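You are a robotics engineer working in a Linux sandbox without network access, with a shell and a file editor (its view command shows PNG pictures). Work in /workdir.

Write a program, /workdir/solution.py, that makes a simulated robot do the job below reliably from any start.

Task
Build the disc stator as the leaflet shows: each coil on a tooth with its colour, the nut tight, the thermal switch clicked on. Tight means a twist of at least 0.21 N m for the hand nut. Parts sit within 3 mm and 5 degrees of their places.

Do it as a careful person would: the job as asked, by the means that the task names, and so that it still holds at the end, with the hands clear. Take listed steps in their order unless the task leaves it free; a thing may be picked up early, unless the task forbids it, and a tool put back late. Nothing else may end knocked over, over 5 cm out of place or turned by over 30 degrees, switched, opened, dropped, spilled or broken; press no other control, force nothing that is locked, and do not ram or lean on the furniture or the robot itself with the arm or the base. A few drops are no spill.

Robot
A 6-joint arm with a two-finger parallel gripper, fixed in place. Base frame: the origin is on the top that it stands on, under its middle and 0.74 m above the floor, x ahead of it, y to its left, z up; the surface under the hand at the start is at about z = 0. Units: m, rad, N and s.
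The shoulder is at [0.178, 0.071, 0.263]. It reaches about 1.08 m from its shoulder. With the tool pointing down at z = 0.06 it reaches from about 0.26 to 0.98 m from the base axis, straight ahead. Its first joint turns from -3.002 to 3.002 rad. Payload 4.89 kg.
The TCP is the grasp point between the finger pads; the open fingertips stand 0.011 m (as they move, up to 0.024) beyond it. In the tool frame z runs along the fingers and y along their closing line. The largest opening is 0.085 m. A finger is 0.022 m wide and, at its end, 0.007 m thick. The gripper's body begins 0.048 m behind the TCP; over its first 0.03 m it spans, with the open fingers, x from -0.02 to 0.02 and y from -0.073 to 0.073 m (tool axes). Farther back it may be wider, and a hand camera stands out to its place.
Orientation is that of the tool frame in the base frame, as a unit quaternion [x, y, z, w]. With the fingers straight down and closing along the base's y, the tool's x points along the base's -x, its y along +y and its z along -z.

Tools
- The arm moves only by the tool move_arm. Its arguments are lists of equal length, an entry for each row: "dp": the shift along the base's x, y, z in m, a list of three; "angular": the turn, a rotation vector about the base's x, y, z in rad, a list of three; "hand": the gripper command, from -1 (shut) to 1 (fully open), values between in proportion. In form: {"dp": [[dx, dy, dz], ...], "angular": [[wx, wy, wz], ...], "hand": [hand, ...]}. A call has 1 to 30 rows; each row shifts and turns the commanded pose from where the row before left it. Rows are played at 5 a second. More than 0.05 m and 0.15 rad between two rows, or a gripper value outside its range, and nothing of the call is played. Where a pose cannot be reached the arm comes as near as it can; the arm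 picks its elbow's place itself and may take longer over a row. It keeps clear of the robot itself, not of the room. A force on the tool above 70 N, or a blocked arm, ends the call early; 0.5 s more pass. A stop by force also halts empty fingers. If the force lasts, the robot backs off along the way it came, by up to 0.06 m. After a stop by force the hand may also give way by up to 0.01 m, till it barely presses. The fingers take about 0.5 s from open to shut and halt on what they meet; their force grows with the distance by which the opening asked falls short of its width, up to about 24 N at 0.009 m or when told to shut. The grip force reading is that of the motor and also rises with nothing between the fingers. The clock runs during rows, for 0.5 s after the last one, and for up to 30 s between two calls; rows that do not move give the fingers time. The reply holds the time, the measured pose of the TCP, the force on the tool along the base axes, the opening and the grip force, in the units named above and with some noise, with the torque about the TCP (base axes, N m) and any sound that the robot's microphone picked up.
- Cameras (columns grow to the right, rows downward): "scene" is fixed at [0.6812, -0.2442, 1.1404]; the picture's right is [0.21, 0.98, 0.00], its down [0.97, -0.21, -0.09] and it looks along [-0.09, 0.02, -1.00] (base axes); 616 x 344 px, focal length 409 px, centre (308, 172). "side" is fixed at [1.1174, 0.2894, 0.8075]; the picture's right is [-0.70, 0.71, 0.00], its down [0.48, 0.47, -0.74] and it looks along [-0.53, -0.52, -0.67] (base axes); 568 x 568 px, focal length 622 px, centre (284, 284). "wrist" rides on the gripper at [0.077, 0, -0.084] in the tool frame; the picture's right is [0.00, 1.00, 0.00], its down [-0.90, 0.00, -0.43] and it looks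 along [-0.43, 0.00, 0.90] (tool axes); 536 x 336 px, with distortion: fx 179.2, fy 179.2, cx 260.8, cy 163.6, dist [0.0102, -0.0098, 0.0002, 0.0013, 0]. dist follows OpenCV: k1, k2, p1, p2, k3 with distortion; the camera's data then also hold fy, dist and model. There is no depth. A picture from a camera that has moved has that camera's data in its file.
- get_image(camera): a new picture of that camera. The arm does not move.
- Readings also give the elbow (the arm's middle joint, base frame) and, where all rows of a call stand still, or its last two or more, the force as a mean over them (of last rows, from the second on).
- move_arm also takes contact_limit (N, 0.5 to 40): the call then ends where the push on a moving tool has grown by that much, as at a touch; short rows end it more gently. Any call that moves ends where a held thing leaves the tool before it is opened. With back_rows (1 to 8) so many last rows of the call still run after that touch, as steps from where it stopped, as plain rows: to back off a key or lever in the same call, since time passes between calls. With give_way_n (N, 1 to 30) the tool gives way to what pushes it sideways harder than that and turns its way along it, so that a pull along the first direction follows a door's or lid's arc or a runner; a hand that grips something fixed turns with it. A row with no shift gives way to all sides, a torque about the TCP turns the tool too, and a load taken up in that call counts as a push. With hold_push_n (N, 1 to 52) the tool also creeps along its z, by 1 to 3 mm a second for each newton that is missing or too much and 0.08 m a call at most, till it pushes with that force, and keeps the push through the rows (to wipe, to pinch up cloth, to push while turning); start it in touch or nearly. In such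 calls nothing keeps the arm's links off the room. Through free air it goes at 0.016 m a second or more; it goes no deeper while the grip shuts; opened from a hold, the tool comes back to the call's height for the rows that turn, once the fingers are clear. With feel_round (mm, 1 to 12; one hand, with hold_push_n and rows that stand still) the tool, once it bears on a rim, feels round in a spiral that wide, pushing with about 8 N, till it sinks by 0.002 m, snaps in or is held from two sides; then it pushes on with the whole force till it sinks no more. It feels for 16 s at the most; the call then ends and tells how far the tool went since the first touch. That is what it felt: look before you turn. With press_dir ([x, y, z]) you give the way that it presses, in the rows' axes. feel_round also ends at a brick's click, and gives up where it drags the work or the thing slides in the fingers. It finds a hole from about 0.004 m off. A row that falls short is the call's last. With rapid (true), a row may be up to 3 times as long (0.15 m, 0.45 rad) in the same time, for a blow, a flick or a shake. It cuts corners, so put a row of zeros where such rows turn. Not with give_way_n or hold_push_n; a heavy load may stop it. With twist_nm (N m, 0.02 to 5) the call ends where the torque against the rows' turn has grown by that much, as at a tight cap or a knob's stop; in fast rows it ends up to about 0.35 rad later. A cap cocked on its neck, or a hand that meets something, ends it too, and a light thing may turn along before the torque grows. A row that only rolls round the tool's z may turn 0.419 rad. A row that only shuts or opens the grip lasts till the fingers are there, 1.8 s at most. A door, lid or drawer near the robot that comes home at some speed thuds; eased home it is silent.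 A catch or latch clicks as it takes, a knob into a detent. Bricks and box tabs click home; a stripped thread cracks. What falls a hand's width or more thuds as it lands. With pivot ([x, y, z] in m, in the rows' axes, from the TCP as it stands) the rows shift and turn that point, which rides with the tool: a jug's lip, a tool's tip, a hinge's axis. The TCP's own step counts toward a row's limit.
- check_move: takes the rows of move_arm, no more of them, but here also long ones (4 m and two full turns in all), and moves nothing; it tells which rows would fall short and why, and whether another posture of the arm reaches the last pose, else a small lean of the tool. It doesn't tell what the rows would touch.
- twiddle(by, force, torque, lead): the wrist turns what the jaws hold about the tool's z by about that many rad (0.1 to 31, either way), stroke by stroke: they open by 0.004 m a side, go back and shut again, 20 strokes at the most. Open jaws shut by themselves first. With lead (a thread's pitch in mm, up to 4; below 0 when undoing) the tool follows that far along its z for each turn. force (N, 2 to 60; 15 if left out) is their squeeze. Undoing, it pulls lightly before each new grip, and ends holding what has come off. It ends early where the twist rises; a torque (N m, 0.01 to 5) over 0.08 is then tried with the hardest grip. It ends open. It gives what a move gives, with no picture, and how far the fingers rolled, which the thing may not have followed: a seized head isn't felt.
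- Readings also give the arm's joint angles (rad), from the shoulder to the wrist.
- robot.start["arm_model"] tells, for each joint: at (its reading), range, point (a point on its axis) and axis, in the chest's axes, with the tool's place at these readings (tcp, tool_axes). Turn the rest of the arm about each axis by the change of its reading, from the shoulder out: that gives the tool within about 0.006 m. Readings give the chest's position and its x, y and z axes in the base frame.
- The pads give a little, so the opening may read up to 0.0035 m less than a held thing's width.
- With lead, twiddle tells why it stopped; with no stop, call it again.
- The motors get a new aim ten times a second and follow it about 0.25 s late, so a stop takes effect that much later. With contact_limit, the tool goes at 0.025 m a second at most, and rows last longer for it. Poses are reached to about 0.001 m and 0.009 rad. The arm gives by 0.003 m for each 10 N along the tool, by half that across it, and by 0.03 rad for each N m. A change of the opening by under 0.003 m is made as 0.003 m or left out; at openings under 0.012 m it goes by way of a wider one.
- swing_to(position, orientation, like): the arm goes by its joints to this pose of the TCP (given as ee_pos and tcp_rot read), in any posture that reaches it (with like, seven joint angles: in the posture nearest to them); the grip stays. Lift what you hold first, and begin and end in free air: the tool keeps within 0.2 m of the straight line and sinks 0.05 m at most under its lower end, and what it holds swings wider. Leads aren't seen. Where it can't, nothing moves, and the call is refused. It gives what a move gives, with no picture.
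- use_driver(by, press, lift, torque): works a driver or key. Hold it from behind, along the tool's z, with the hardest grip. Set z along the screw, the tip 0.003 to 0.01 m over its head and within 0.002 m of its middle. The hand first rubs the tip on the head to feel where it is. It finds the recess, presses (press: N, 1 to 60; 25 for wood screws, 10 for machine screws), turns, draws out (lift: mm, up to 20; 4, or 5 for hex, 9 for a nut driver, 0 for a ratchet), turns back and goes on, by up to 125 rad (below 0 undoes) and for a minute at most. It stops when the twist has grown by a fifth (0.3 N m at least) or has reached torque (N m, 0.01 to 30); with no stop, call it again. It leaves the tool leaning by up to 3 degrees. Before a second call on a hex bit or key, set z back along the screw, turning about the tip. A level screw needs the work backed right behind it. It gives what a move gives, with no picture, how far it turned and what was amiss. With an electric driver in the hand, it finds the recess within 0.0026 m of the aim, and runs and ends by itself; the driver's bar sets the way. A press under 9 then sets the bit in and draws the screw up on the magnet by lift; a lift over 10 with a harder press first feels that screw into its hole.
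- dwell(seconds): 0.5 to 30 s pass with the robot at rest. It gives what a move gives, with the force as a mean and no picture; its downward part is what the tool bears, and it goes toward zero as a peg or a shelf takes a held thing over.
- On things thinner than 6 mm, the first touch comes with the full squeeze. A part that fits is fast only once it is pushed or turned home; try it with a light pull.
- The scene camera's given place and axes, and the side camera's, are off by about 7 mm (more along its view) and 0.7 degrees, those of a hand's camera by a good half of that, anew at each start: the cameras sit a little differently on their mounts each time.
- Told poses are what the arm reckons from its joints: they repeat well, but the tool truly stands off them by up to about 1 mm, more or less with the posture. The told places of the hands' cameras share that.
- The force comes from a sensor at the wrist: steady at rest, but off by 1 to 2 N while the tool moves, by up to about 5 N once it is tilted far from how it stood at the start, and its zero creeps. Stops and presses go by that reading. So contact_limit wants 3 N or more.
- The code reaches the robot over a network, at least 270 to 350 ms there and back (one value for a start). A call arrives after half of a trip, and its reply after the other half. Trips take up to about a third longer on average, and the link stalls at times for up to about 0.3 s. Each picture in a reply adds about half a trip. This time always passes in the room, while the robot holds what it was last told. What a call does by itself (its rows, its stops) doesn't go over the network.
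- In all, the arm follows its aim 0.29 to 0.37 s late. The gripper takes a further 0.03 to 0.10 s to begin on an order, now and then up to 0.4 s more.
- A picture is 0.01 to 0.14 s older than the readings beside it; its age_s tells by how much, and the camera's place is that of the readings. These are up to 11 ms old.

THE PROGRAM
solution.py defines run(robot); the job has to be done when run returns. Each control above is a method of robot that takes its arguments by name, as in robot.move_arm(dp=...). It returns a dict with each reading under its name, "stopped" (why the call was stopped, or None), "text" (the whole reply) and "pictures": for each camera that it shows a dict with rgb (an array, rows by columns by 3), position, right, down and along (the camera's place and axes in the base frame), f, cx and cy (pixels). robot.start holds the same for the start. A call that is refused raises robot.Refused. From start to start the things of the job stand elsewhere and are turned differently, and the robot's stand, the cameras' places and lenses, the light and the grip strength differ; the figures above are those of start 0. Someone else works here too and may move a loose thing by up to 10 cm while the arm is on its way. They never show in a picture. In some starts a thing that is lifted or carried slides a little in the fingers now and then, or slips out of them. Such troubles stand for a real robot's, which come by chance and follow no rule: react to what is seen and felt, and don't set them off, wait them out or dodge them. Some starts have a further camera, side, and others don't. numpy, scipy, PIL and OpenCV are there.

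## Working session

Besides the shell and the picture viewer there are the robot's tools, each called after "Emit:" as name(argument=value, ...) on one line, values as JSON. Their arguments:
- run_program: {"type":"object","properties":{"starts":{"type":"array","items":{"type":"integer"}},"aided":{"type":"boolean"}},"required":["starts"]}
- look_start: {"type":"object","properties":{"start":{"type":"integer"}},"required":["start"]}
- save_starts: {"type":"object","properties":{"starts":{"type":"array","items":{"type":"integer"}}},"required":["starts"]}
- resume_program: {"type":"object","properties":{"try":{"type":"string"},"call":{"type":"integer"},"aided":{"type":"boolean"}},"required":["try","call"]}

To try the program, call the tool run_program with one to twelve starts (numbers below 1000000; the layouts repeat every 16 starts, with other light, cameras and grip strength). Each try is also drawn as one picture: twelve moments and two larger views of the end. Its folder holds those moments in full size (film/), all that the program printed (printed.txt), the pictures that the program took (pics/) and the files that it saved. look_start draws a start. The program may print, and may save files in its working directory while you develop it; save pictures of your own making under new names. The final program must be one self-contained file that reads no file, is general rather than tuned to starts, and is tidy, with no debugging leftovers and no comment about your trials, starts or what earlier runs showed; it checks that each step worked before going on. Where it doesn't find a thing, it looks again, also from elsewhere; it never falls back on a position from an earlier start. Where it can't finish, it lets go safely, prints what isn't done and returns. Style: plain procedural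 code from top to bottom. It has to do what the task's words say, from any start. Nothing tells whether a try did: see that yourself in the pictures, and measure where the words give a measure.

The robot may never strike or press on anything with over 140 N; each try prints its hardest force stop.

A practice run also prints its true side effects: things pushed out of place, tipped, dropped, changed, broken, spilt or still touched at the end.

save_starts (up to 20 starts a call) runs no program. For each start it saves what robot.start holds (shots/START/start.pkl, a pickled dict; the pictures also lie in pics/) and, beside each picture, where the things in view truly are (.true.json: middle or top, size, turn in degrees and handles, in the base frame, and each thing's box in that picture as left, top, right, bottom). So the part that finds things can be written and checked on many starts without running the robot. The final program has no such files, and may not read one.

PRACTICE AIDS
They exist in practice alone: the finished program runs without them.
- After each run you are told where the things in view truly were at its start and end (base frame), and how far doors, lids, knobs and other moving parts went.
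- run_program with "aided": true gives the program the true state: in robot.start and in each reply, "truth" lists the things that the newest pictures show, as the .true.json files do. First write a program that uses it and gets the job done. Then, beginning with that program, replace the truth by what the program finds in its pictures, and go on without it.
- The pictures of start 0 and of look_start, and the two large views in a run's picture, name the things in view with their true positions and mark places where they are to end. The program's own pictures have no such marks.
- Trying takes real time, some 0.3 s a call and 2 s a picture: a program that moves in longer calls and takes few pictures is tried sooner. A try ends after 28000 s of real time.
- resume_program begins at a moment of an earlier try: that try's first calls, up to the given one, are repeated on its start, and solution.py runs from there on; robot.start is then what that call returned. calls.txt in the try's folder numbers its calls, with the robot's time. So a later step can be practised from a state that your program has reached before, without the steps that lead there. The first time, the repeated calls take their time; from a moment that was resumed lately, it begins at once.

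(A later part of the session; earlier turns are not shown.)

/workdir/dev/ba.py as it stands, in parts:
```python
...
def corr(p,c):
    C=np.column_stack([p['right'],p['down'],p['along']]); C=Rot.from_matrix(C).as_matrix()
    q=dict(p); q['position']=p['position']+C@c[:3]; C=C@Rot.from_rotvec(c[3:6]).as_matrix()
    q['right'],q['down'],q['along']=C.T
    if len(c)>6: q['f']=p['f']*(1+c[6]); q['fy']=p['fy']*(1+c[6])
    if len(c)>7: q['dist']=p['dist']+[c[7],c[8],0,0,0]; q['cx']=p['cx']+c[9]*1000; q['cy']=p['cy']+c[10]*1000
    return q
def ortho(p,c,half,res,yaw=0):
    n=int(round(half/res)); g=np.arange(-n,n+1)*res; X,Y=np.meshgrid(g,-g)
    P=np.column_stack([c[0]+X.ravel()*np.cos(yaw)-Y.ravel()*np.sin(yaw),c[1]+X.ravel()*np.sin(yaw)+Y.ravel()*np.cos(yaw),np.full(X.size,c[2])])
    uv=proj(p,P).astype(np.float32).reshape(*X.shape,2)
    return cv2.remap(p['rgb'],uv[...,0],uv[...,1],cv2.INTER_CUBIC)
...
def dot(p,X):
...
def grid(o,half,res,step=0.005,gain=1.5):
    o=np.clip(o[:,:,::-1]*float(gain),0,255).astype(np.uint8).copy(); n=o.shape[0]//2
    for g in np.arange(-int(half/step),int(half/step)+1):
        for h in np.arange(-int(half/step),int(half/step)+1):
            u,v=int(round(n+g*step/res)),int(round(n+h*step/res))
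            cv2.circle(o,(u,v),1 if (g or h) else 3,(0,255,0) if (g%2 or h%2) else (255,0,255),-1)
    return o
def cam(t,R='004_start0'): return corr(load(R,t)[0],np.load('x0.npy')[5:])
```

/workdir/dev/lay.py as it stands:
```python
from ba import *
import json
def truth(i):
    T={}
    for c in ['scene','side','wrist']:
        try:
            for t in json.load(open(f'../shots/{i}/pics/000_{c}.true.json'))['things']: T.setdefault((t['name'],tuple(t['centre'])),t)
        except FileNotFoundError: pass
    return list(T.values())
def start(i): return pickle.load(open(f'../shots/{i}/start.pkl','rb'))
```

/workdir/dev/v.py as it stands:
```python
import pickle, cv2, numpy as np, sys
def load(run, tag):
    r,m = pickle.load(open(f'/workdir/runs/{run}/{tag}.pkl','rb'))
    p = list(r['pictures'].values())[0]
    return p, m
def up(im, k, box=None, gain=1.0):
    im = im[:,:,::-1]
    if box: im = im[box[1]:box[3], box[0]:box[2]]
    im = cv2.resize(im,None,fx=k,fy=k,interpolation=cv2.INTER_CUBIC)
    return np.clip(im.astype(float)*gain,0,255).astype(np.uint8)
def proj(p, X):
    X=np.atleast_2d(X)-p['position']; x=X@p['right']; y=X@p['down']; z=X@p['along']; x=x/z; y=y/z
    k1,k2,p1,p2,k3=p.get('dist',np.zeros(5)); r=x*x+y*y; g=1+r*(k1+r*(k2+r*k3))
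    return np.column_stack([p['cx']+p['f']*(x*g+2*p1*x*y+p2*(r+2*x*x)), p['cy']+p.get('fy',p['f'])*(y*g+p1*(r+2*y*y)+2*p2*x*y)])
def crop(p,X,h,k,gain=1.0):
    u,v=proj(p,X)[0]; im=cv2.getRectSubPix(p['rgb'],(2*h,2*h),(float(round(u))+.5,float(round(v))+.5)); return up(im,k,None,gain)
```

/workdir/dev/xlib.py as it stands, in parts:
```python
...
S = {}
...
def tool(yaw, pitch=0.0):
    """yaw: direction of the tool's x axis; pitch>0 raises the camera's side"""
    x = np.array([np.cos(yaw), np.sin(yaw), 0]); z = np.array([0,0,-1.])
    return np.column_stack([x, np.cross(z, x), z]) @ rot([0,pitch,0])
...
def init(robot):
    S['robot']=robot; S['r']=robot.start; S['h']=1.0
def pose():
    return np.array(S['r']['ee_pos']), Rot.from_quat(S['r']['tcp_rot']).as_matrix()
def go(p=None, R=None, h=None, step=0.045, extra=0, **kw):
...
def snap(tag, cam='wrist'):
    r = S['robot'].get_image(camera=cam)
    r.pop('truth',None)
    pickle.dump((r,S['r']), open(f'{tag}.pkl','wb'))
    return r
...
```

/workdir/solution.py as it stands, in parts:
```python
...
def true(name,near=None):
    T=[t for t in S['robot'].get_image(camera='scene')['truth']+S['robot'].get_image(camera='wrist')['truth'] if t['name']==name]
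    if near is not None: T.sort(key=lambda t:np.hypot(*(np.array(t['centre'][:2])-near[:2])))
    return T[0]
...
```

View /workdir/tmp/a.png

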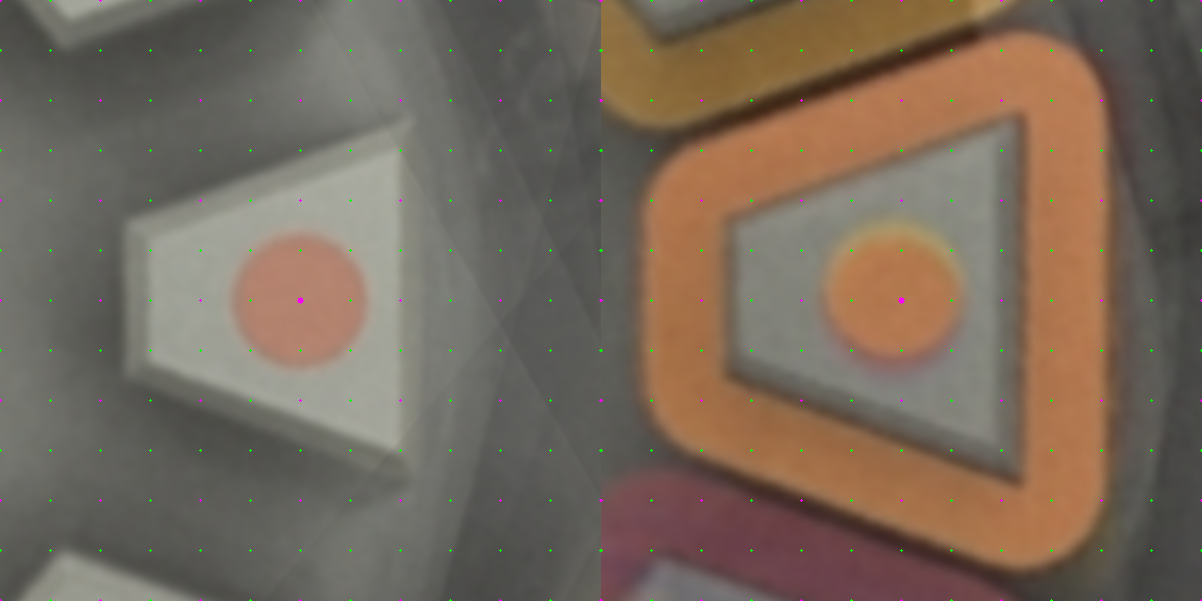

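```bash
cd /workdir/dev; cat > ba2.py <<'EOF'
from ba import *
tags=[('004_start0',a+str(i)) for a in 'bc' for i in range(7)]+[('004_start0',t) for t in 'h0 h1 h2 h3 g8'.split()]+[('005_start0',t) for t in 'rhov yhov rafter yafter bhov bin bafter bushhov bushin bushafter boardhov boardin boardafter'.split()]+[('003_start0',t) for t in 'a0 b0 b1 b2 b3 c0 c1 c2 c3'.split()]
P=[load(*t)[0] for t in tags]
x=np.load('x0.npy')
def D(x): a=x[4]+np.arange(9)*2*np.pi/9; return np.column_stack([x[0]+x[3]*np.cos(a),x[1]+x[3]*np.sin(a),np.full(9,x[2])])
for it in range(2):
    obs=[]
    for i,p in enumerate(P):
        for k,X in enumerate(D(x)):
            if tags[i][0][:3]=='005' and k in(2,3,4): continue
            o=dot(corr(p,x[5:]),X)
            if o is not None and 0.006<o[1]<0.007 and np.linalg.norm(proj(corr(p,x[5:]),X)[0]-o[0])<3: obs.append((i,k,o[0],o[1]))
    def res(y):
        y=np.r_[y,np.zeros(16-len(y))]; U=[proj(corr(p,y[5:]),D(y)) for p in P]
        return np.concatenate([U[i][k]-u for i,k,u,_ in obs])
    for n in ((16,12,11) if it==1 else (11,)):
        s=least_squares(res,x[:n],loss='soft_l1',f_scale=0.3); print(len(obs),s.x,np.sqrt(np.mean(s.fun**2)),np.median([o[3] for o in obs]))
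    x=np.r_[s.x,np.zeros(5)]
r=s.fun.reshape(-1,2); I=np.array([o[0] for o in obs])
print([(tags[i][1],int((I==i).sum()),r[I==i].mean(0).round(2).tolist()) for i in range(len(P)) if (I==i).any()])
np.save('x1.npy',x)
EOF
python3 ba2.py; grep -n "red coil" ../runs/005_start0/printed.txt | head -3
```

```text
209 [ 0.4704 -0.2349  0.0491  0.0635 -1.5708  0.0019 -0.0025 -0.0063 -0.0016  0.0065  0.0028] 0.19009693095747354 0.006517739643065385
216 [ 0.4704 -0.2349  0.0491  0.0635 -1.571   0.0018 -0.0025 -0.0063 -0.0003  0.0043  0.0028  0.0003  0.0008 -0.0004 -0.0006 -0.0002] 0.19293517216120054 0.006316905561891218
216 [ 0.4704 -0.2349  0.0491  0.0635 -1.5711  0.0019 -0.0025 -0.0065 -0.0011  0.0059  0.003   0.0014] 0.20662137794754754 0.006316905561891218
216 [ 0.4704 -0.2349  0.0491  0.0635 -1.5711  0.0019 -0.0025 -0.0064 -0.0013  0.006   0.003 ] 0.20701809243018818 0.006316905561891218
[('b0', 8, [0.18, 0.21]), ('b1', 7, [-0.27, 0.02]), ('b2', 8, [-0.07, -0.13]), ('b3', 8, [-0.43, 0.17]), ('b4', 6, [-0.12, 0.09]), ('b5', 6, [-0.15, -0.16]), ('b6', 5, [0.02, 0.04]), ('c0', 7, [-0.25, 0.03]), ('c1', 7, [0.32, 0.17]), ('c2', 8, [0.29, -0.07]), ('c3', 7, [0.3, -0.16]), ('c4', 7, [0.24, -0.2]), ('c5', 6, [0.15, 0.2]), ('c6', 7, [0.17, 0.02]), ('h0', 3, [-0.41, 0.07]), ('h1', 1, [0.17, 0.11]), ('h2', 4, [-0.75, -0.04]), ('h3', 4, [-0.18, 0.09]), ('g8', 8, [0.28, -0.04]), ('rhov', 3, [0.06, 0.08]), ('yhov', 3, [-0.29, 0.05]), ('rafter', 3, [-0.34, 0.08]), ('yafter', 4, [0.09, 0.22]), ('bhov', 2, [0.33, -0.06]), ('bin', 2, [-0.01, 0.0]), ('bafter', 2, [0.16, 0.18]), ('bushhov', 4, [-0.02, 0.02]), ('bushin', 4, [0.22, -0.09]), ('bushafter', 4, [-0.01, -0.16]), ('boardhov', 3, [-0.02, 0.03]), ('boardin', 3, [0.02, -0.05]), ('boardafter', 4, [0.08, 0.12]), ('a0', 7, [0.03, 0.11]), ('b0',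 6, [0.08, 0.12]), ('b1', 8, [0.01, -0.1]), ('b2', 8, [-0.13, -0.38]), ('b3', 6, [0.16, -0.07]), ('c0', 6, [0.08, -0.05]), ('c1', 6, [-0.11, 0.05]), ('c2', 5, [-0.2, 0.04]), ('c3', 6, [-0.09, -0.1])]
124:{'name': 'red coil', 'centre': [0.523, -0.204, 0.034], 'size': [0.044, 0.051, 0.024], 'yaw': 30.0, 'tilt': 0, 'foot_top_z': [0.022, 0.046]}
```

```bash
cd /workdir/dev; cp x1.npy x0.npy; cat > geo2.py <<'EOF'
from lay import *
x=np.load('x0.npy'); B=np.array([x[0],x[1],0])
H=B+[0,0.096,0]
tags=[('004_start0',t) for t in 'h0 h1 h2 h3 b2 b0 b1 b6 g8 g5 g2 g0'.split()]+[('005_start0',t) for t in 'yhov yafter rafter bushhov bushafter boardhov boardafter'.split()]+[('003_start0',t) for t in 'b0 b1 b2 c1 c2'.split()]
out=[]
for z in (0.032,0.022):
    acc=[]
    for r,t in tags:
        p=cam(t,r); u=proj(p,H+[0,0,z])[0]
        if not(30<u[0]<500 and 20<u[1]<180): continue
        o=ortho(p,H+[0,0,z],0.02,0.0001).astype(np.float32); acc.append(o/np.median(o)*110)
    print(len(acc)); out.append(grid((np.mean(acc,0)-110)*3+110,0.02,0.0001,gain=1))
out.append(grid(ortho(cam('s0'),[0.756,-0.273,0.015],0.02,0.0001),0.02,0.0001))
o2=[grid(ortho(cam('c1','003_start0'),H+[0,0,0.032],0.02,0.0001),0.02,0.0001,gain=3),grid(ortho(cam('c2','003_start0'),H+[0,0,0.032],0.02,0.0001),0.02,0.0001,gain=3)]
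p=cam('t0'); g=np.arange(-200,201)*0.0001; X,Z=np.meshgrid(g,-g); a=np.radians(-2)
P=np.array([0.756,-0.273,0.0075])+np.outer(X.ravel(),[np.cos(a),np.sin(a),0])+np.outer(Z.ravel(),[0,0,1])+0.013*np.array([-np.sin(a),np.cos(a),0]); uv=proj(p,P).astype(np.float32).reshape(401,401,2)
o2.append(grid(cv2.remap(p['rgb'],uv[...,0],uv[...,1],cv2.INTER_CUBIC),0.02,0.0001,gain=2))
cv2.imwrite('../tmp/a.png',np.vstack([np.hstack(out),np.hstack(o2)]))
def radial(t,c,f,lo,hi):
    p=cam(t); c=np.array(c,float)
    def pol(c): return cv2.warpPolar(ortho(p,c,0.06,0.0002).astype(np.float32),(300,180),(300,300),300,cv2.INTER_LINEAR)
    best=max(((np.abs(np.diff(f(pol(c+[a,b,0]).mean(0))))[lo:hi]**2).sum(),a,b) for a in np.arange(-8,9)*0.00025 for b in np.arange(-8,9)*0.00025)
    s=f(pol(c+[best[1],best[2],0]).mean(0)); d=np.gradient(s)
    print(t,best[1:],[(round(i*.2,1),round(float(d[i]),1)) for i in range(5,290) if abs(d[i])==abs(d[i-3:i+4]).max() and abs(d[i])>0.5])
radial('board0',[0.165,-0.376,0.003],lambda m:m[:,0]-m[:,1],90,250)
radial('board0',[0.165,-0.376,0.018],lambda m:m.mean(1),10,40)
radial('bush0',[0.667,-0.296,0.024],lambda m:m.mean(1),10,100)
radial('nut0',[0.297,-0.123,0.016],lambda m:m[:,0]-m[:,2],10,100)
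EOF
python3 geo2.py
```

```text
21
21
board0 (np.float64(0.00025), np.float64(-0.0005)) [(17.6, -1.2), (21.0, 3.1), (24.6, -3.7), (28.8, 3.9), (32.6, -4.3), (36.8, 4.5), (40.6, -4.6), (44.8, 3.1)]
board0 (np.float64(0.0005), np.float64(0.0005)) [(4.6, 2.9), (18.4, 1.1), (21.8, -1.4), (25.6, 1.5), (29.0, -1.4), (32.6, 1.6), (36.0, -1.7), (39.6, 6.1)]
bush0 (np.float64(-0.00025), np.float64(0.0005)) [(3.6, 1.5), (5.6, 8.6), (16.2, -2.1), (20.4, 0.6), (21.4, 0.5), (41.8, -1.6), (44.2, -0.5), (51.4, -0.5), (52.8, -0.5), (56.0, -0.5)]
nut0 (np.float64(0.00025), np.float64(-0.00025)) [(1.0, 0.7), (5.2, 5.7), (15.4, -4.8)]
```

View /workdir/tmp/a.png

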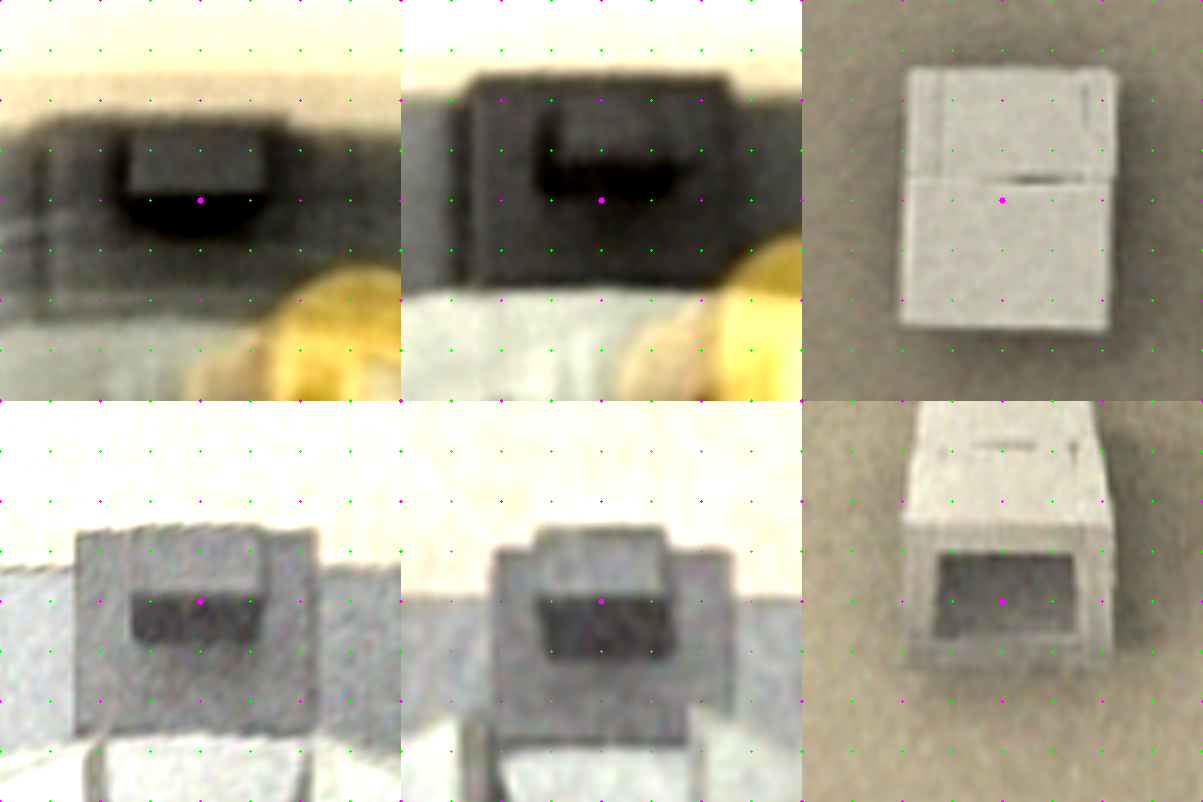

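```bash
cd /workdir/dev; python3 -c "
from lay import *
o=[]
for i in (1,4,7,13):
    p=start(i)['pictures']['side']; im=up(p['rgb'],0.58,None,1.2); o.append(im)
q=[]
for i in (1,5,11,4,7,13,8,14):
    p=start(i)['pictures']['scene']; im=grid(ortho(p,[0,-0.15,0.02],0.4,0.8/328),0.4,0.8/328,0.1,1.5); q.append(im)
L=[]
for i in range(16):
    T=[t for t in truth(i) if t['name']=='leaflet']
    if not T: continue
    t=T[0]; a=np.radians(t['yaw']); ex=np.array([np.cos(a),np.sin(a),0]); ey=np.array([-np.sin(a),np.cos(a),0]); c=np.array(t['centre']); c[2]=0
    f=c-0.0965*ey; s=np.radians(58); u=ey*np.cos(s)+np.array([0,0,np.sin(s)])
    X,Y=np.meshgrid(np.linspace(-.22,.22,329),np.linspace(0.32,0,239)); P=f+np.outer(X.ravel(),ex)+np.outer(Y.ravel(),u); p=start(i)['pictures']['side']
    uv=proj(p,P).astype(np.float32).reshape(239,329,2); L.append(up(cv2.remap(p['rgb'],uv[...,0],uv[...,1],cv2.INTER_CUBIC),1,None,1.3))
print(len(L),o[0].shape,q[0].shape)
cv2.imwrite('../tmp/a.png',np.vstack([np.hstack(o),np.hstack(q[:4]),np.hstack(q[4:]),np.hstack(L[:4]),np.hstack(L[4:8])]))
"
```

```text
9 (329, 329, 3) (329, 329, 3)
```

View /workdir/tmp/a.png

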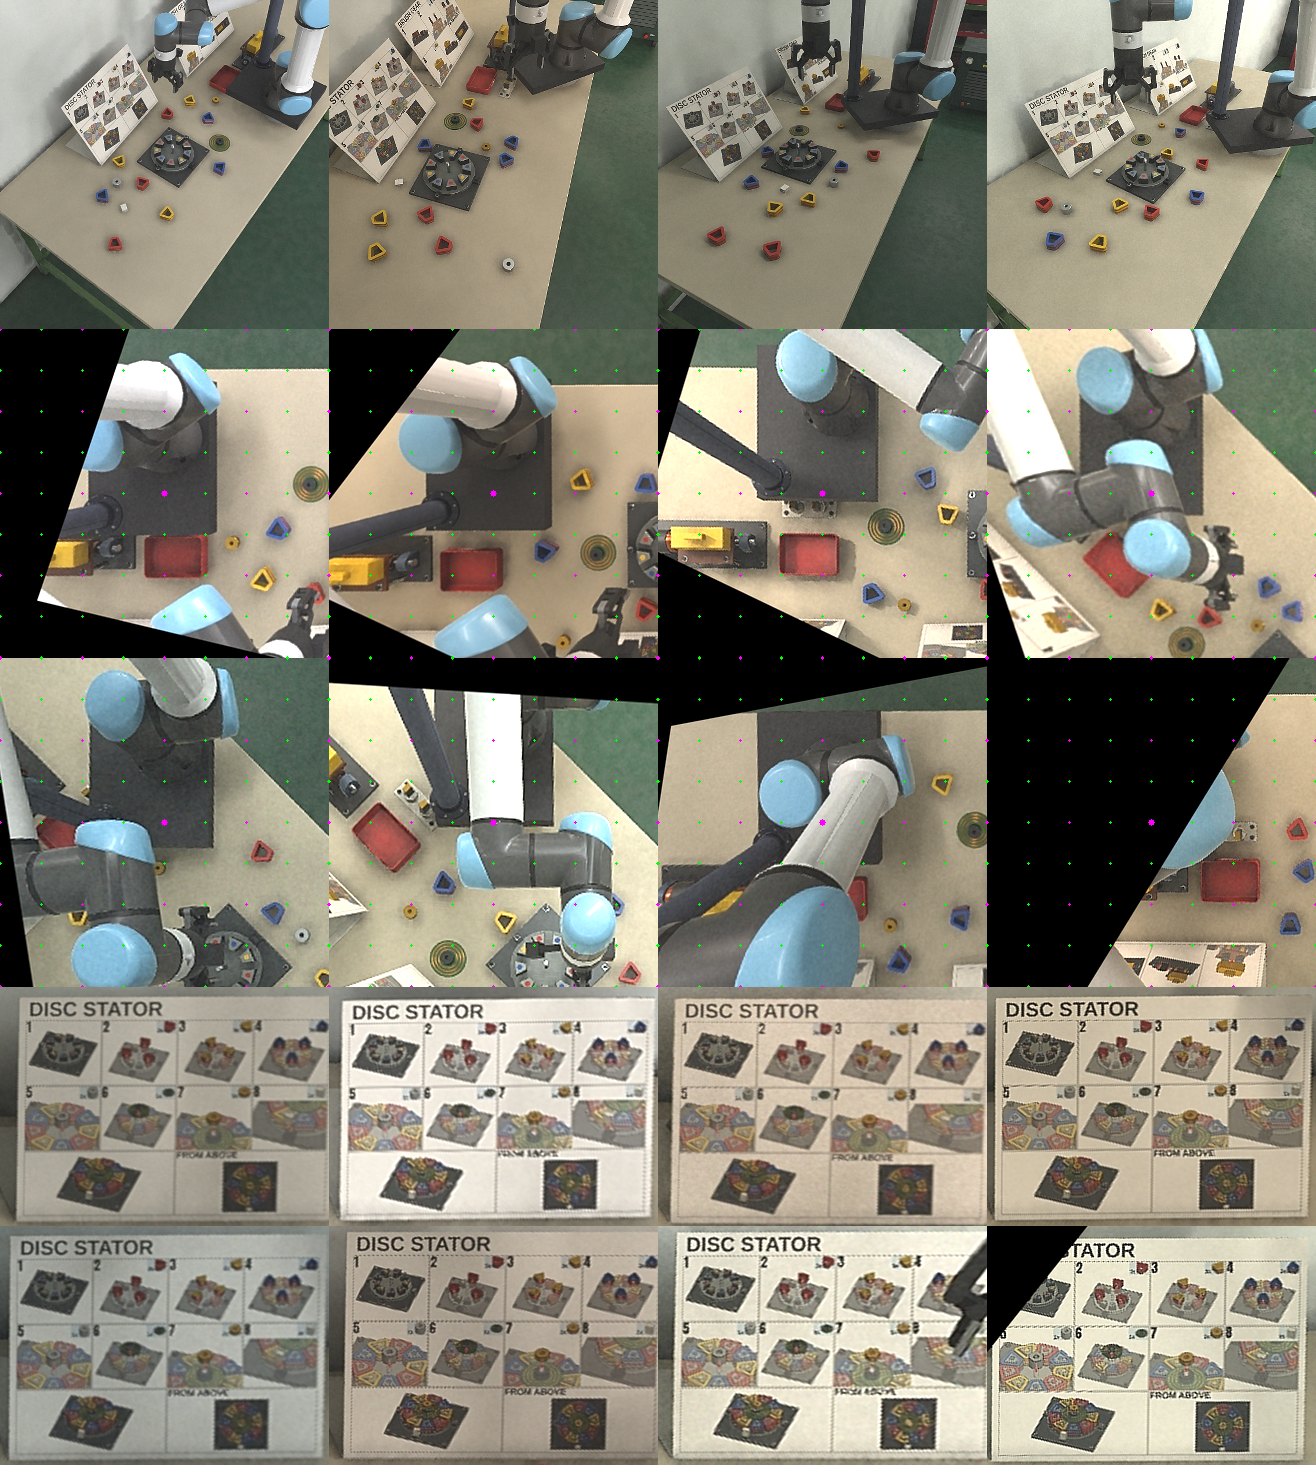

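Emit:
save_starts(starts=[16,17,18,19,20,21,22,23,24,25,26,27,28,29,30,31,32,33,34,35])

```text
shots/16: start.pkl, pics/000_scene.true.json, pics/000_wrist.true.json, pics/000_side.true.json
shots/17: start.pkl, pics/000_scene.true.json, pics/000_wrist.true.json, pics/000_side.true.json
shots/18: start.pkl, pics/000_scene.true.json, pics/000_wrist.true.json, pics/000_side.true.json
shots/19: start.pkl, pics/000_scene.true.json, pics/000_wrist.true.json, pics/000_side.true.json
shots/20: start.pkl, pics/000_scene.true.json, pics/000_wrist.true.json, pics/000_side.true.json
shots/21: start.pkl, pics/000_scene.true.json, pics/000_wrist.true.json, pics/000_side.true.json
shots/22: start.pkl, pics/000_scene.true.json, pics/000_wrist.true.json, pics/000_side.true.json
shots/23: start.pkl, pics/000_scene.true.json, pics/000_wrist.true.json, pics/000_side.true.json
shots/24: start.pkl, pics/000_scene.true.json, pics/000_wrist.true.json, pics/000_side.true.json
shots/25: start.pkl, pics/000_scene.true.json, pics/000_wrist.true.json, pics/000_side.true.json
shots/26: start.pkl, pics/000_scene.true.json, pics/000_wrist.true.json, pics/000_side.true.json
shots/27: start.pkl, pics/000_scene.true.json, pics/000_wrist.true.json, pics/000_side.true.json
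shots/28: start.pkl, pics/000_scene.true.json, pics/000_wrist.true.json, pics/000_side.true.json
shots/29: start.pkl, pics/000_scene.true.json, pics/000_wrist.true.json, pics/000_side.true.json
shots/30: start.pkl, pics/000_scene.true.json, pics/000_wrist.true.json, pics/000_side.true.json
shots/31: start.pkl, pics/000_scene.true.json, pics/000_wrist.true.json, pics/000_side.true.json
shots/32: start.pkl, pics/000_scene.true.json, pics/000_wrist.true.json, pics/000_side.true.json
shots/33: start.pkl, pics/000_scene.true.json, pics/000_wrist.true.json, pics/000_side.true.json
shots/34: start.pkl, pics/000_scene.true.json, pics/000_wrist.true.json, pics/000_side.true.json
shots/35: start.pkl, pics/000_scene.true.json, pics/000_wrist.true.json, pics/000_side.true.json
```

```bash
cd /workdir/dev; python3 -c "
from lay import *
q=[]
for i,c in ((1,'scene'),(11,'scene'),(7,'scene'),(1,'side'),(13,'side'),(22,'side')):
    p=start(i)['pictures'][c]; im=grid(ortho(p,[0,0,0.1],0.3,0.0015),0.3,0.0015,0.05,1.6); q.append(im)
cv2.imwrite('../tmp/a.png',np.vstack([np.hstack(q[:3]),np.hstack(q[3:])]))
a=truth(0);b=truth(16); print(a[0],b[0])
from collections import defaultdict
D=defaultdict(list)
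for i in range(36):
    s=start(i)
    for c in ('wrist','scene'):
        p=s['pictures'][c]; im=p['rgb'].astype(float)
        for t in json.load(open(f'../shots/{i}/pics/000_{c}.true.json'))['things']:
            if t['name']=='leaflet': continue
            l,tp,r,b=t['box']
            if r-l<9 or b-tp<8 or (c=='wrist' and b>190): continue
            big=im[max(tp-12,0):b+12,max(l-12,0):r+12].reshape(-1,3); tab=np.median(big,0)
            px=cv2.GaussianBlur(im,(0,0),0.7)[max(tp-2,0):b+2,max(l-2,0):r+2].reshape(-1,3)/tab
            k={'red':px[:,0]-px[:,1],'yel':px[:,0]-px[:,2],'blu':px[:,2]-px[:,0],'cen':px[:,2]-px[:,0],'con':px[:,1]-px[:,0],'han':px[:,0]-px[:,2],'the':px[:,2]}[t['name'][:3]]
            D[t['name'],c].append(px[np.argsort(-k)[:max(4,len(k)//10)]].mean(0))
            D['table',c].append(tab/[tab[1],1,tab[1]])
np.set_printoptions(precision=2)
for k,v in sorted(D.items()):
    v=np.array(v); print(k,len(v),*np.percentile(v,[3,50,97],axis=0), '| u,v',*np.percentile(np.log(v[:,[0,2]]/v[:,[1]]),[3,50,97],axis=0) if k[0]!='table' else '')
"
```

```text
{'name': 'red coil', 'centre': [0.402, -0.39, 0.012], 'size': [0.044, 0.051, 0.024], 'yaw': 166.0, 'tilt': 0, 'foot_top_z': [0.0, 0.024], 'box': [233, 113, 253, 130]} {'name': 'red coil', 'centre': [0.401, -0.39, 0.012], 'size': [0.044, 0.051, 0.024], 'yaw': 166.0, 'tilt': 0, 'foot_top_z': [0.0, 0.024], 'box': [222, 200, 242, 220]}Traceback (most recent call last):
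  File "<string>", line 16, in <module>
    l,tp,r,b=t['box']
             ~^^^^^^^
KeyError: 'box'
```

View /workdir/tmp/a.png

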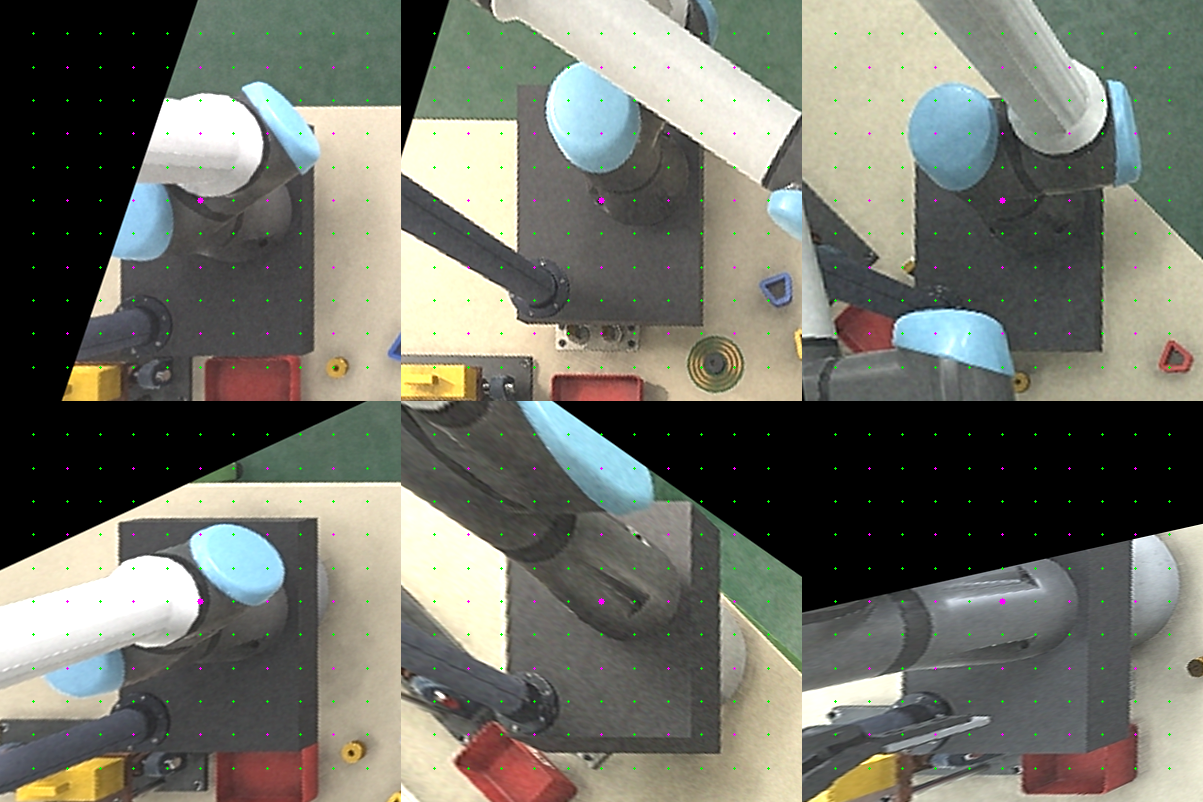

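```bash
cd /workdir/dev; cat > col.py <<'EOF'
from lay import *
from collections import defaultdict
D=defaultdict(list)
for i in range(36):
    s=start(i)
    for c in ('wrist','scene'):
        p=s['pictures'][c]; im=p['rgb'].astype(float); bl=cv2.GaussianBlur(im,(0,0),0.7)
        for t in json.load(open(f'../shots/{i}/pics/000_{c}.true.json'))['things']:
            if t['name'] in('leaflet','scrap tray') or 'box' not in t: continue
            l,tp,r,b=t['box']
            if r-l<9 or b-tp<8 or (c=='wrist' and b>190): continue
            big=im[max(tp-12,0):b+12,max(l-12,0):r+12].reshape(-1,3); tab=np.median(big,0)
            px=bl[max(tp-2,0):b+2,max(l-2,0):r+2].reshape(-1,3)/tab
            k={'red':px[:,0]-px[:,1],'yel':px[:,0]-px[:,2],'blu':px[:,2]-px[:,0],'cen':px[:,2]-px[:,0],'con':px[:,1]-px[:,0],'han':px[:,0]-px[:,2],'the':px[:,2]}[t['name'][:3]]
            D[t['name'],c].append(px[np.argsort(-k)[:max(4,len(k)//10)]].mean(0))
            D['table',c].append(tab/[tab[1],1,tab[1]])
np.set_printoptions(precision=2)
for k,v in sorted(D.items()):
    v=np.array(v); print(k,len(v),*np.percentile(v,[3,50,97],axis=0), '| u,v',*np.percentile(np.log(v[:,[0,2]]/v[:,[1]]),[3,50,97],axis=0) if k[0]!='table' else '')
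ims=[up(start(i)['pictures']['wrist']['rgb'],0.5,(0,0,536,240)) for i in range(35)]
cv2.imwrite('../tmp/a.png',np.vstack([np.hstack(ims[5*r:5*r+5]) for r in range(7)]))
print([ (i,round(start(i)['pictures']['wrist']['f'],1),start(i)['pictures']['wrist']['dist'].round(3).tolist(), 'side' in start(i)['pictures']) for i in (0,1,2,16,17,33)])
EOF
python3 col.py
```

```text
('blue coil', 'scene') 106 [0.45 0.57 0.93] [0.49 0.62 1.03] [0.7  0.86 1.28] | u,v [-0.28  0.35] [-0.24  0.49] [-0.17  0.55]
('blue coil', 'wrist') 63 [nan nan nan] [nan nan nan] [nan nan nan] | u,v [nan nan] [nan nan] [nan nan]
('centre bush', 'scene') 36 [0.81 0.87 0.97] [0.91 0.99 1.09] [1.25 1.34 1.46] | u,v [-0.08  0.09] [-0.07  0.1 ] [-0.05  0.11]
('centre bush', 'wrist') 10 [0.7  0.81 0.96] [0.86 0.91 1.01] [1.13 1.21 1.33] | u,v [-0.16  0.08] [-0.06  0.1 ] [-0.06  0.21]
('connection board', 'scene') 35 [0.49 0.56 0.49] [0.55 0.62 0.56] [0.76 0.77 0.82] | u,v [-0.18 -0.19] [-0.12 -0.1 ] [-0.03  0.06]
('connection board', 'wrist') 30 [0.47 0.54 0.54] [0.58 0.69 0.62] [1.03 1.05 1.07] | u,v [-0.29 -0.18] [-0.17 -0.12] [-0.03  0.11]
('hand nut', 'scene') 32 [0.83 0.72 0.45] [0.96 0.84 0.5 ] [1.28 1.09 0.64] | u,v [ 0.13 -0.58] [ 0.15 -0.5 ] [ 0.16 -0.42]
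('hand nut', 'wrist') 25 [0.78 0.69 0.41] [0.98 0.86 0.52] [2.11 1.79 1.34] | u,v [ 0.04 -0.68] [ 0.14 -0.53] [ 0.2  -0.03]
('red coil', 'scene') 107 [0.9  0.46 0.48] [0.98 0.52 0.54] [1.15 0.66 0.71] | u,v [0.51 0.01] [0.64 0.05] [0.72 0.08]
('red coil', 'wrist') 51 [0.91 0.45 0.46] [1.05 0.54 0.58] [1.24 0.98 0.93] | u,v [ 0.03 -0.08] [0.68 0.05] [0.78 0.09]
('table', 'scene') 456 [ 0.92 80.65  0.8 ] [  1.06 110.     0.86] [  1.15 139.     0.98] | u,v
('table', 'wrist') 235 [nan nan nan] [nan nan nan] [nan nan nan] | u,v
('thermal switch', 'scene') 33 [1.31 1.37 1.48] [1.35 1.41 1.53] [1.41 1.47 1.59] | u,v [-0.05  0.08] [-0.04  0.08] [-0.03  0.1 ]
('thermal switch', 'wrist') 9 [1.32 1.39 1.51] [1.36 1.42 1.54] [1.4  1.47 1.61] | u,v [-0.05  0.08] [-0.05  0.09] [-0.04  0.09]
('yellow coil', 'scene') 107 [1.1  0.98 0.53] [1.22 1.07 0.62] [1.4  1.22 0.84] | u,v [ 0.09 -0.66] [ 0.12 -0.55] [ 0.15 -0.37]
('yellow coil', 'wrist') 47 [0.83 0.63 0.5 ] [1.2  1.05 0.57] [1.44 1.28 0.81] | u,v [ 0.1  -0.74] [ 0.13 -0.61] [ 0.28 -0.05]
[(0, 179.2, [0.01, -0.01, 0.0, 0.001, 0.0], True), (1, 179.2, [0.01, -0.01, 0.0, 0.001, 0.0], True), (2, 179.2, [0.01, -0.01, 0.0, 0.001, 0.0], True), (16, 179.2, [0.01, -0.01, 0.0, 0.001, 0.0], True), (17, 179.2, [0.01, -0.01, 0.0, 0.001, 0.0], True), (33, 179.2, [0.01, -0.01, 0.0, 0.001, 0.0], True)]
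numpy/_core/fromnumeric.py:3860: RuntimeWarning: Mean of empty slice.
  return _methods._mean(a, axis=axis, dtype=dtype,
numpy/_core/_methods.py:136: RuntimeWarning: invalid value encountered in divide
  ret = um.true_divide(
```

View /workdir/tmp/a.png

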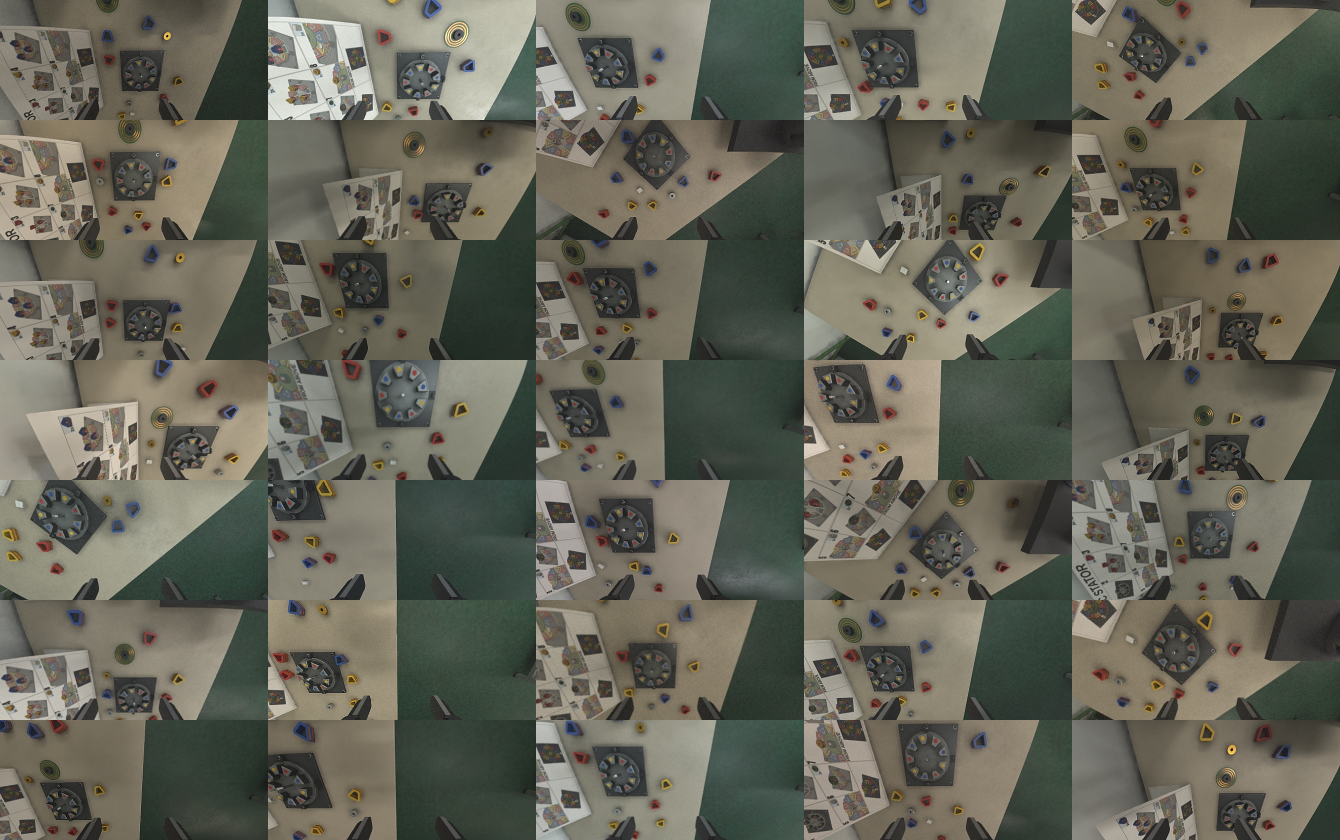

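```bash
cd /workdir; tail -32 runs/005_start0/calls.txt | tr '\n' ';'; cat dev/xlib.py > solution.py; cat >> solution.py <<'EOF'
def hand(w): return float(np.clip(w/0.0425-1,-1,1))
def fine(p,R,h=None):
    go(p,R,h)
    for i in range(3):
        if np.linalg.norm(pose()[0]-p)<0.0005: break
        go(p,R,h)
    print('  fine',i,pose()[0]-p)
def true(name):
    T=[t for t in S['robot'].get_image(camera='wrist')['truth']+S['robot'].get_image(camera='side')['truth'] if t['name']==name]
    return {k:v for k,v in T[0].items() if k!='size'} if T else None
def brief(tag,r):
    S['r']=r
    print('>',tag,r['ee_pos'],r['force'],r['moment'],r['opening'],r['finger_force'],r['joint angles'][-1],[l for l in r['text'].split('\n') if l.split(':')[0] not in ('clock','ee_pos','tcp_rot','force','moment','opening','finger_force','joint angles','elbow','chest position','chest axes',"joints allow a turn about the tool's z of")])
def ext(w): return 0.024-0.057*(1-np.sqrt(1-((w/2-0.0063)/0.057)**2))
def run(robot):
    init(robot)
    np.set_printoptions(precision=4,suppress=True)
    B=np.array([0.4704,-0.2349,0]); Z=[0,0,0]
    brief('d',robot.dwell(seconds=0.5))
    go([0.47,-0.14,0.13],tool(1.5*np.pi-0.3),1)
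    for d in [0,0,0.0002,0.0002,0.0002,0.0002,-0.0002,-0.0002,-0.0002,-0.0002]:
        r=robot.move_arm(dp=[[0,0,0.005],Z,[d,d,-0.005]],angular=[Z]*3,hand=[1]*3); print('rep',d,r['ee_pos'],r['tcp_rot'])
    S['r']=r
    print(robot.check_move(dp=[[0,-0.2,0.2],[-0.47,0.05,0],[0,0.06,0],[0,0,-0.22]],angular=[Z]*4,hand=[1]*4)['text'])
    # nut, leaning
    c=np.array([0.297,-0.123,0]); R=tool(np.radians(150),0.35); w=0.032
    tip=c+[0,0,0.003+0.011*np.sin(0.35)]; p=tip-ext(w)*R[:,2]
    go(p-0.08*R[:,2],R,hand(0.05)); go(p-0.045*R[:,2],R); snap('nutpre'); fine(p,R); brief('grip',go(h=-1)); snap('nutgrip')
    go(p+[0,0,0.01],R); sh=np.array([0.03,0.06,0]); go(p+sh+[0,0,0.01],R); brief('set',go(p+sh-[0,0,0.003],R,step=0.002,contact_limit=4)); go(h=hand(0.05)); go(p+sh-0.06*R[:,2],R)
    t=true('hand nut'); print(t); c=np.array(t['centre']); R=tool(np.pi*0.9)
    go([c[0],c[1],0.08],R); fine(np.array([c[0],c[1],0.026]),R); brief('grip',go(h=-1)); snap('nutgrip2')
    go([c[0],c[1],0.12],R); go(B+[0,0,0.12],R); fine(B+[0,0,0.107],R); snap('nuthov')
    brief('down',go(B+[0,0,0.085],R,step=0.002,contact_limit=5)); snap('nutin'); print(true('hand nut'))
    brief('turn',robot.move_arm(dp=[Z]*8,angular=[[0,0,-0.3]]*8,hand=[-1]*8,hold_push_n=4)); print(true('hand nut'))
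    for k in range(4):
        r=robot.twiddle(by=12.57,force=15,torque=0.3,lead=1.25); brief('tw',r); print(true('hand nut'))
        if r['stopped'] and 'twist' in r['stopped']: break
    go(h=hand(0.045)); go(B+[0,0,0.14],tool(np.pi*0.9)); snap('nutafter')
    # switch
    t=true('thermal switch'); print(t); c=np.array(t['centre']); c[2]=0; a=np.radians(t['yaw']+90); A=np.array([np.cos(a),np.sin(a),0])
    R=tool(a,np.radians(50)); tip=c+0.003*A+[0,0,0.0105]; p=tip-0.0238*R[:,2]
    go(c+[0,0,0.14],tool(a)); go(p-0.08*R[:,2],R,hand(0.04)); go(p-0.045*R[:,2],R); snap('swpre'); fine(p,R); brief('grip',go(h=-1)); snap('swgrip')
    go(p+[0,0,0.08],R)
    spot=np.array([0.63,-0.12,0.013]); R2=tool(np.pi*0.9,np.radians(-40)); off=R.T@(c+[0,0,0.0075]-p); p2=spot-R2@off
    go(p2+[0,0,0.08],R2); go(p2+[0,0,0.008],R2); snap('swhov'); brief('set',go(p2-[0,0,0.003],R2,step=0.002,contact_limit=4)); print(p2); go(h=hand(0.04)); go(p2-0.06*R2[:,2],R2)
    t=true('thermal switch'); print(t); c=np.array(t['centre']); R=tool(np.pi*0.9)
    go([c[0],c[1],0.08],R); snap('swup'); fine(np.array([c[0],c[1],0.032]),R); brief('grip',go(h=-1)); snap('swgrip2')
    R=tool(1.5*np.pi); H=B+[0,0.1,0]
    go([c[0],c[1],0.09],tool(np.pi*0.9)); go(H+[0,0,0.09],R); fine(H+[0,0,0.067],R); snap('swhov2'); print(true('thermal switch'))
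    brief('down',go(H+[0,0,0.05],R,step=0.002,contact_limit=5)); snap('swin'); print(true('thermal switch'))
    brief('feel',robot.move_arm(dp=[Z]*10,angular=[Z]*10,hand=[-1]*10,hold_push_n=22,feel_round=2)); print(true('thermal switch'))
    brief('d',robot.dwell(seconds=0.5))
    brief('pull',go(pose()[0]+[0,0,0.008],R,step=0.001,contact_limit=3))
    go(h=hand(0.035)); go(H+[0,0,0.11],R); snap('swafter'); print(true('thermal switch'))
EOF
```

```text
167 222.3 s move_arm;168 222.6 s get_image;169 223.9 s move_arm;170 225.1 s move_arm;171 226.2 s move_arm;172 227.3 s move_arm;173 227.6 s get_image;174 229.1 s move_arm;175 229.5 s get_image;176 231.2 s move_arm;177 233.1 s move_arm;178 234.2 s move_arm;179 235.3 s move_arm;180 236.4 s move_arm;181 237.6 s move_arm;182 237.9 s get_image;183 242.3 s move_arm;184 242.7 s get_image;185 245.2 s twiddle;186 245.6 s get_image;187 246.1 s get_image;188 248.7 s twiddle;189 249.0 s get_image;190 249.5 s get_image;191 252.1 s twiddle;192 252.4 s get_image;193 253.0 s get_image;194 254.5 s move_arm;195 255.6 s move_arm;196 255.9 s get_image;197 256.4 s get_image;198 256.9 s get_image;
```

Emit:
resume_program(try="runs/005_start0", call=195, aided=true)

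```text
start 0: the program ran to its end; ended at 407 s after 114 calls; force stops 0; side effects: none; picture: runs/007_start0/film.png
truly, at the start (base frame, m): red coil middle [0.402, -0.39, 0.012], turned 166.0 degrees; yellow coil middle [0.771, -0.341, 0.012], turned -168.0 degrees; blue coil middle [0.888, -0.392, 0.012], turned -116.0 degrees; red coil middle [0.628, -0.085, 0.012], turned 12.0 degrees; yellow coil middle [0.753, -0.058, 0.012], turned 89.0 degrees; blue coil middle [0.252, -0.207, 0.012], turned -111.0 degrees; red coil middle [0.849, -0.226, 0.012], turned -36.0 degrees; yellow coil middle [0.515, -0.026, 0.012], turned 21.0 degrees; blue coil middle [0.296, -0.385, 0.012], turned -3.0 degrees; centre bush middle [0.667, -0.296, 0.012], turned 52.0 degrees; connection board middle [0.165, -0.376, 0.009], turned 15.0 degrees; hand nut middle [0.297, -0.123, 0.008], turned -142.0 degrees; thermal switch middle [0.756, -0.273, 0.008], turned -2.0 degrees; leaflet middle [0.484, -0.557, 0.133], turned -179.0 degrees
truly, at the end (base frame, m): red coil middle [0.402, -0.39, 0.012], turned 166.0 degrees; yellow coil middle [0.771, -0.341, 0.012], turned -168.0 degrees; blue coil middle [0.888, -0.392, 0.012], turned -116.0 degrees; red coil middle [0.523, -0.204, 0.034], turned 30.0 degrees; yellow coil middle [0.753, -0.058, 0.012], turned 89.0 degrees; blue coil middle [0.252, -0.207, 0.012], turned -111.0 degrees; red coil middle [0.849, -0.226, 0.012], turned -36.0 degrees; yellow coil middle [0.491, -0.177, 0.034], turned 70.0 degrees; blue coil middle [0.53, -0.246, 0.034], turned -10.0 degrees; connection board middle [0.47, -0.235, 0.055], turned 15.0 degrees; hand nut middle [0.326, -0.063, 0.008], turned -142.0 degrees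; thermal switch middle [0.47, -0.135, 0.035], turned 180.0 degrees; leaflet middle [0.486, -0.568, 0.133], turned 179.0 degrees
 -180.0, 'tilt': 0, 'foot_top_z': [0.034, 0.06]}
STOP clock: 389.9
ee_pos: [0.4701, -0.1349, 0.0646]
tcp_rot: [0.708, -0.706, -0.002, 0.004]
force: [0.6, -0.5, 0.4]
moment: [0.0, 0.06, -0.01]
opening: 0.0206
finger_force: 23.3
joint angles: [-0.63, 0.351, 0.0, 2.353, 2.698, 1.578, -2.204]
elbow: [0.1821, -0.0799, 0.6619]
joints allow a turn about the tool's z of: [5.236, -0.698]
chest position: [0.0001, -0.0001, 0.263]
chest axes: [[1.0, 0.0, 0.0], [0.0, 1.0, 0.0], [0.0, 0.0, 1.0]]
stopped in row 4: the force on the tool changed by as much as was asked; the commanded pose now lies on the row's line, as far along as the tool got
> down [0.4701, -0.1349, 0.0646] [0.6, -0.5, 0.4] [0.0, 0.06, -0.01] 0.0206 23.3 -2.204 ["stopped in row 4: the force on the tool changed by as much as was asked; the commanded pose now lies on the row's line, as far along as the tool got"]
{'name': 'thermal switch', 'centre': [0.469, -0.134, 0.044], 'yaw': -180.0, 'tilt': 0, 'foot_top_z': [0.031, 0.058]}
> feel [0.4705, -0.1367, 0.0553] [0.2, 0.9, 1.9] [-0.29, -0.08, -0.03] 0.0206 24.1 -2.211 ['mean force: [-0.02, -0.53, 7.71]', 'the tool went since the first touch: [0.0, -0.0009, -0.0011]', 'heard: snap', 'stopped in row 10: it sank and bears again, or is held from two sides; the commanded pose is now the measured one']
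{'name': 'thermal switch', 'centre': [0.47, -0.135, 0.035], 'yaw': 180.0, 'tilt': 1, 'foot_top_z': [0.022, 0.048]}
> d [0.4706, -0.1367, 0.0553] [-0.1, 1.1, 0.4] [-0.17, -0.07, -0.1] 0.0213 23.9 -2.211 ['mean force: [-0.26, 1.32, 0.25]']
STOP clock: 402.9
ee_pos: [0.4706, -0.1367, 0.0553]
tcp_rot: [-0.705, 0.709, 0.01, 0.006]
force: [-0.1, 0.8, 0.4]
moment: [-0.16, -0.04, -0.09]
opening: 0.0206
finger_force: 23.9
joint angles: [-0.646, 0.379, 0.0, 2.349, 2.71, 1.555, -2.211]
elbow: [0.1899, -0.089, 0.658]
joints allow a turn about the tool's z of: [5.236, -0.698]
chest position: [0.0001, -0.0001, 0.263]
chest axes: [[1.0, 0.0, 0.0], [0.0, 1.0, 0.0], [0.0, 0.0, 1.0]]
stopped in row 2: the force on the tool changed by as much as was asked; the commanded pose now lies on the row's line, as far along as the tool got
> pull [0.4706, -0.1367, 0.0553] [-0.1, 0.8, 0.4] [-0.16, -0.04, -0.09] 0.0206 23.9 -2.211 ["stopped in row 2: the force on the tool changed by as much as was asked; the commanded pose now lies on the row's line, as far along as the tool got"]
{'name': 'thermal switch', 'centre': [0.47, -0.135, 0.035], 'yaw': 180.0, 'tilt': 0, 'foot_top_z': [0.022, 0.048]}
```

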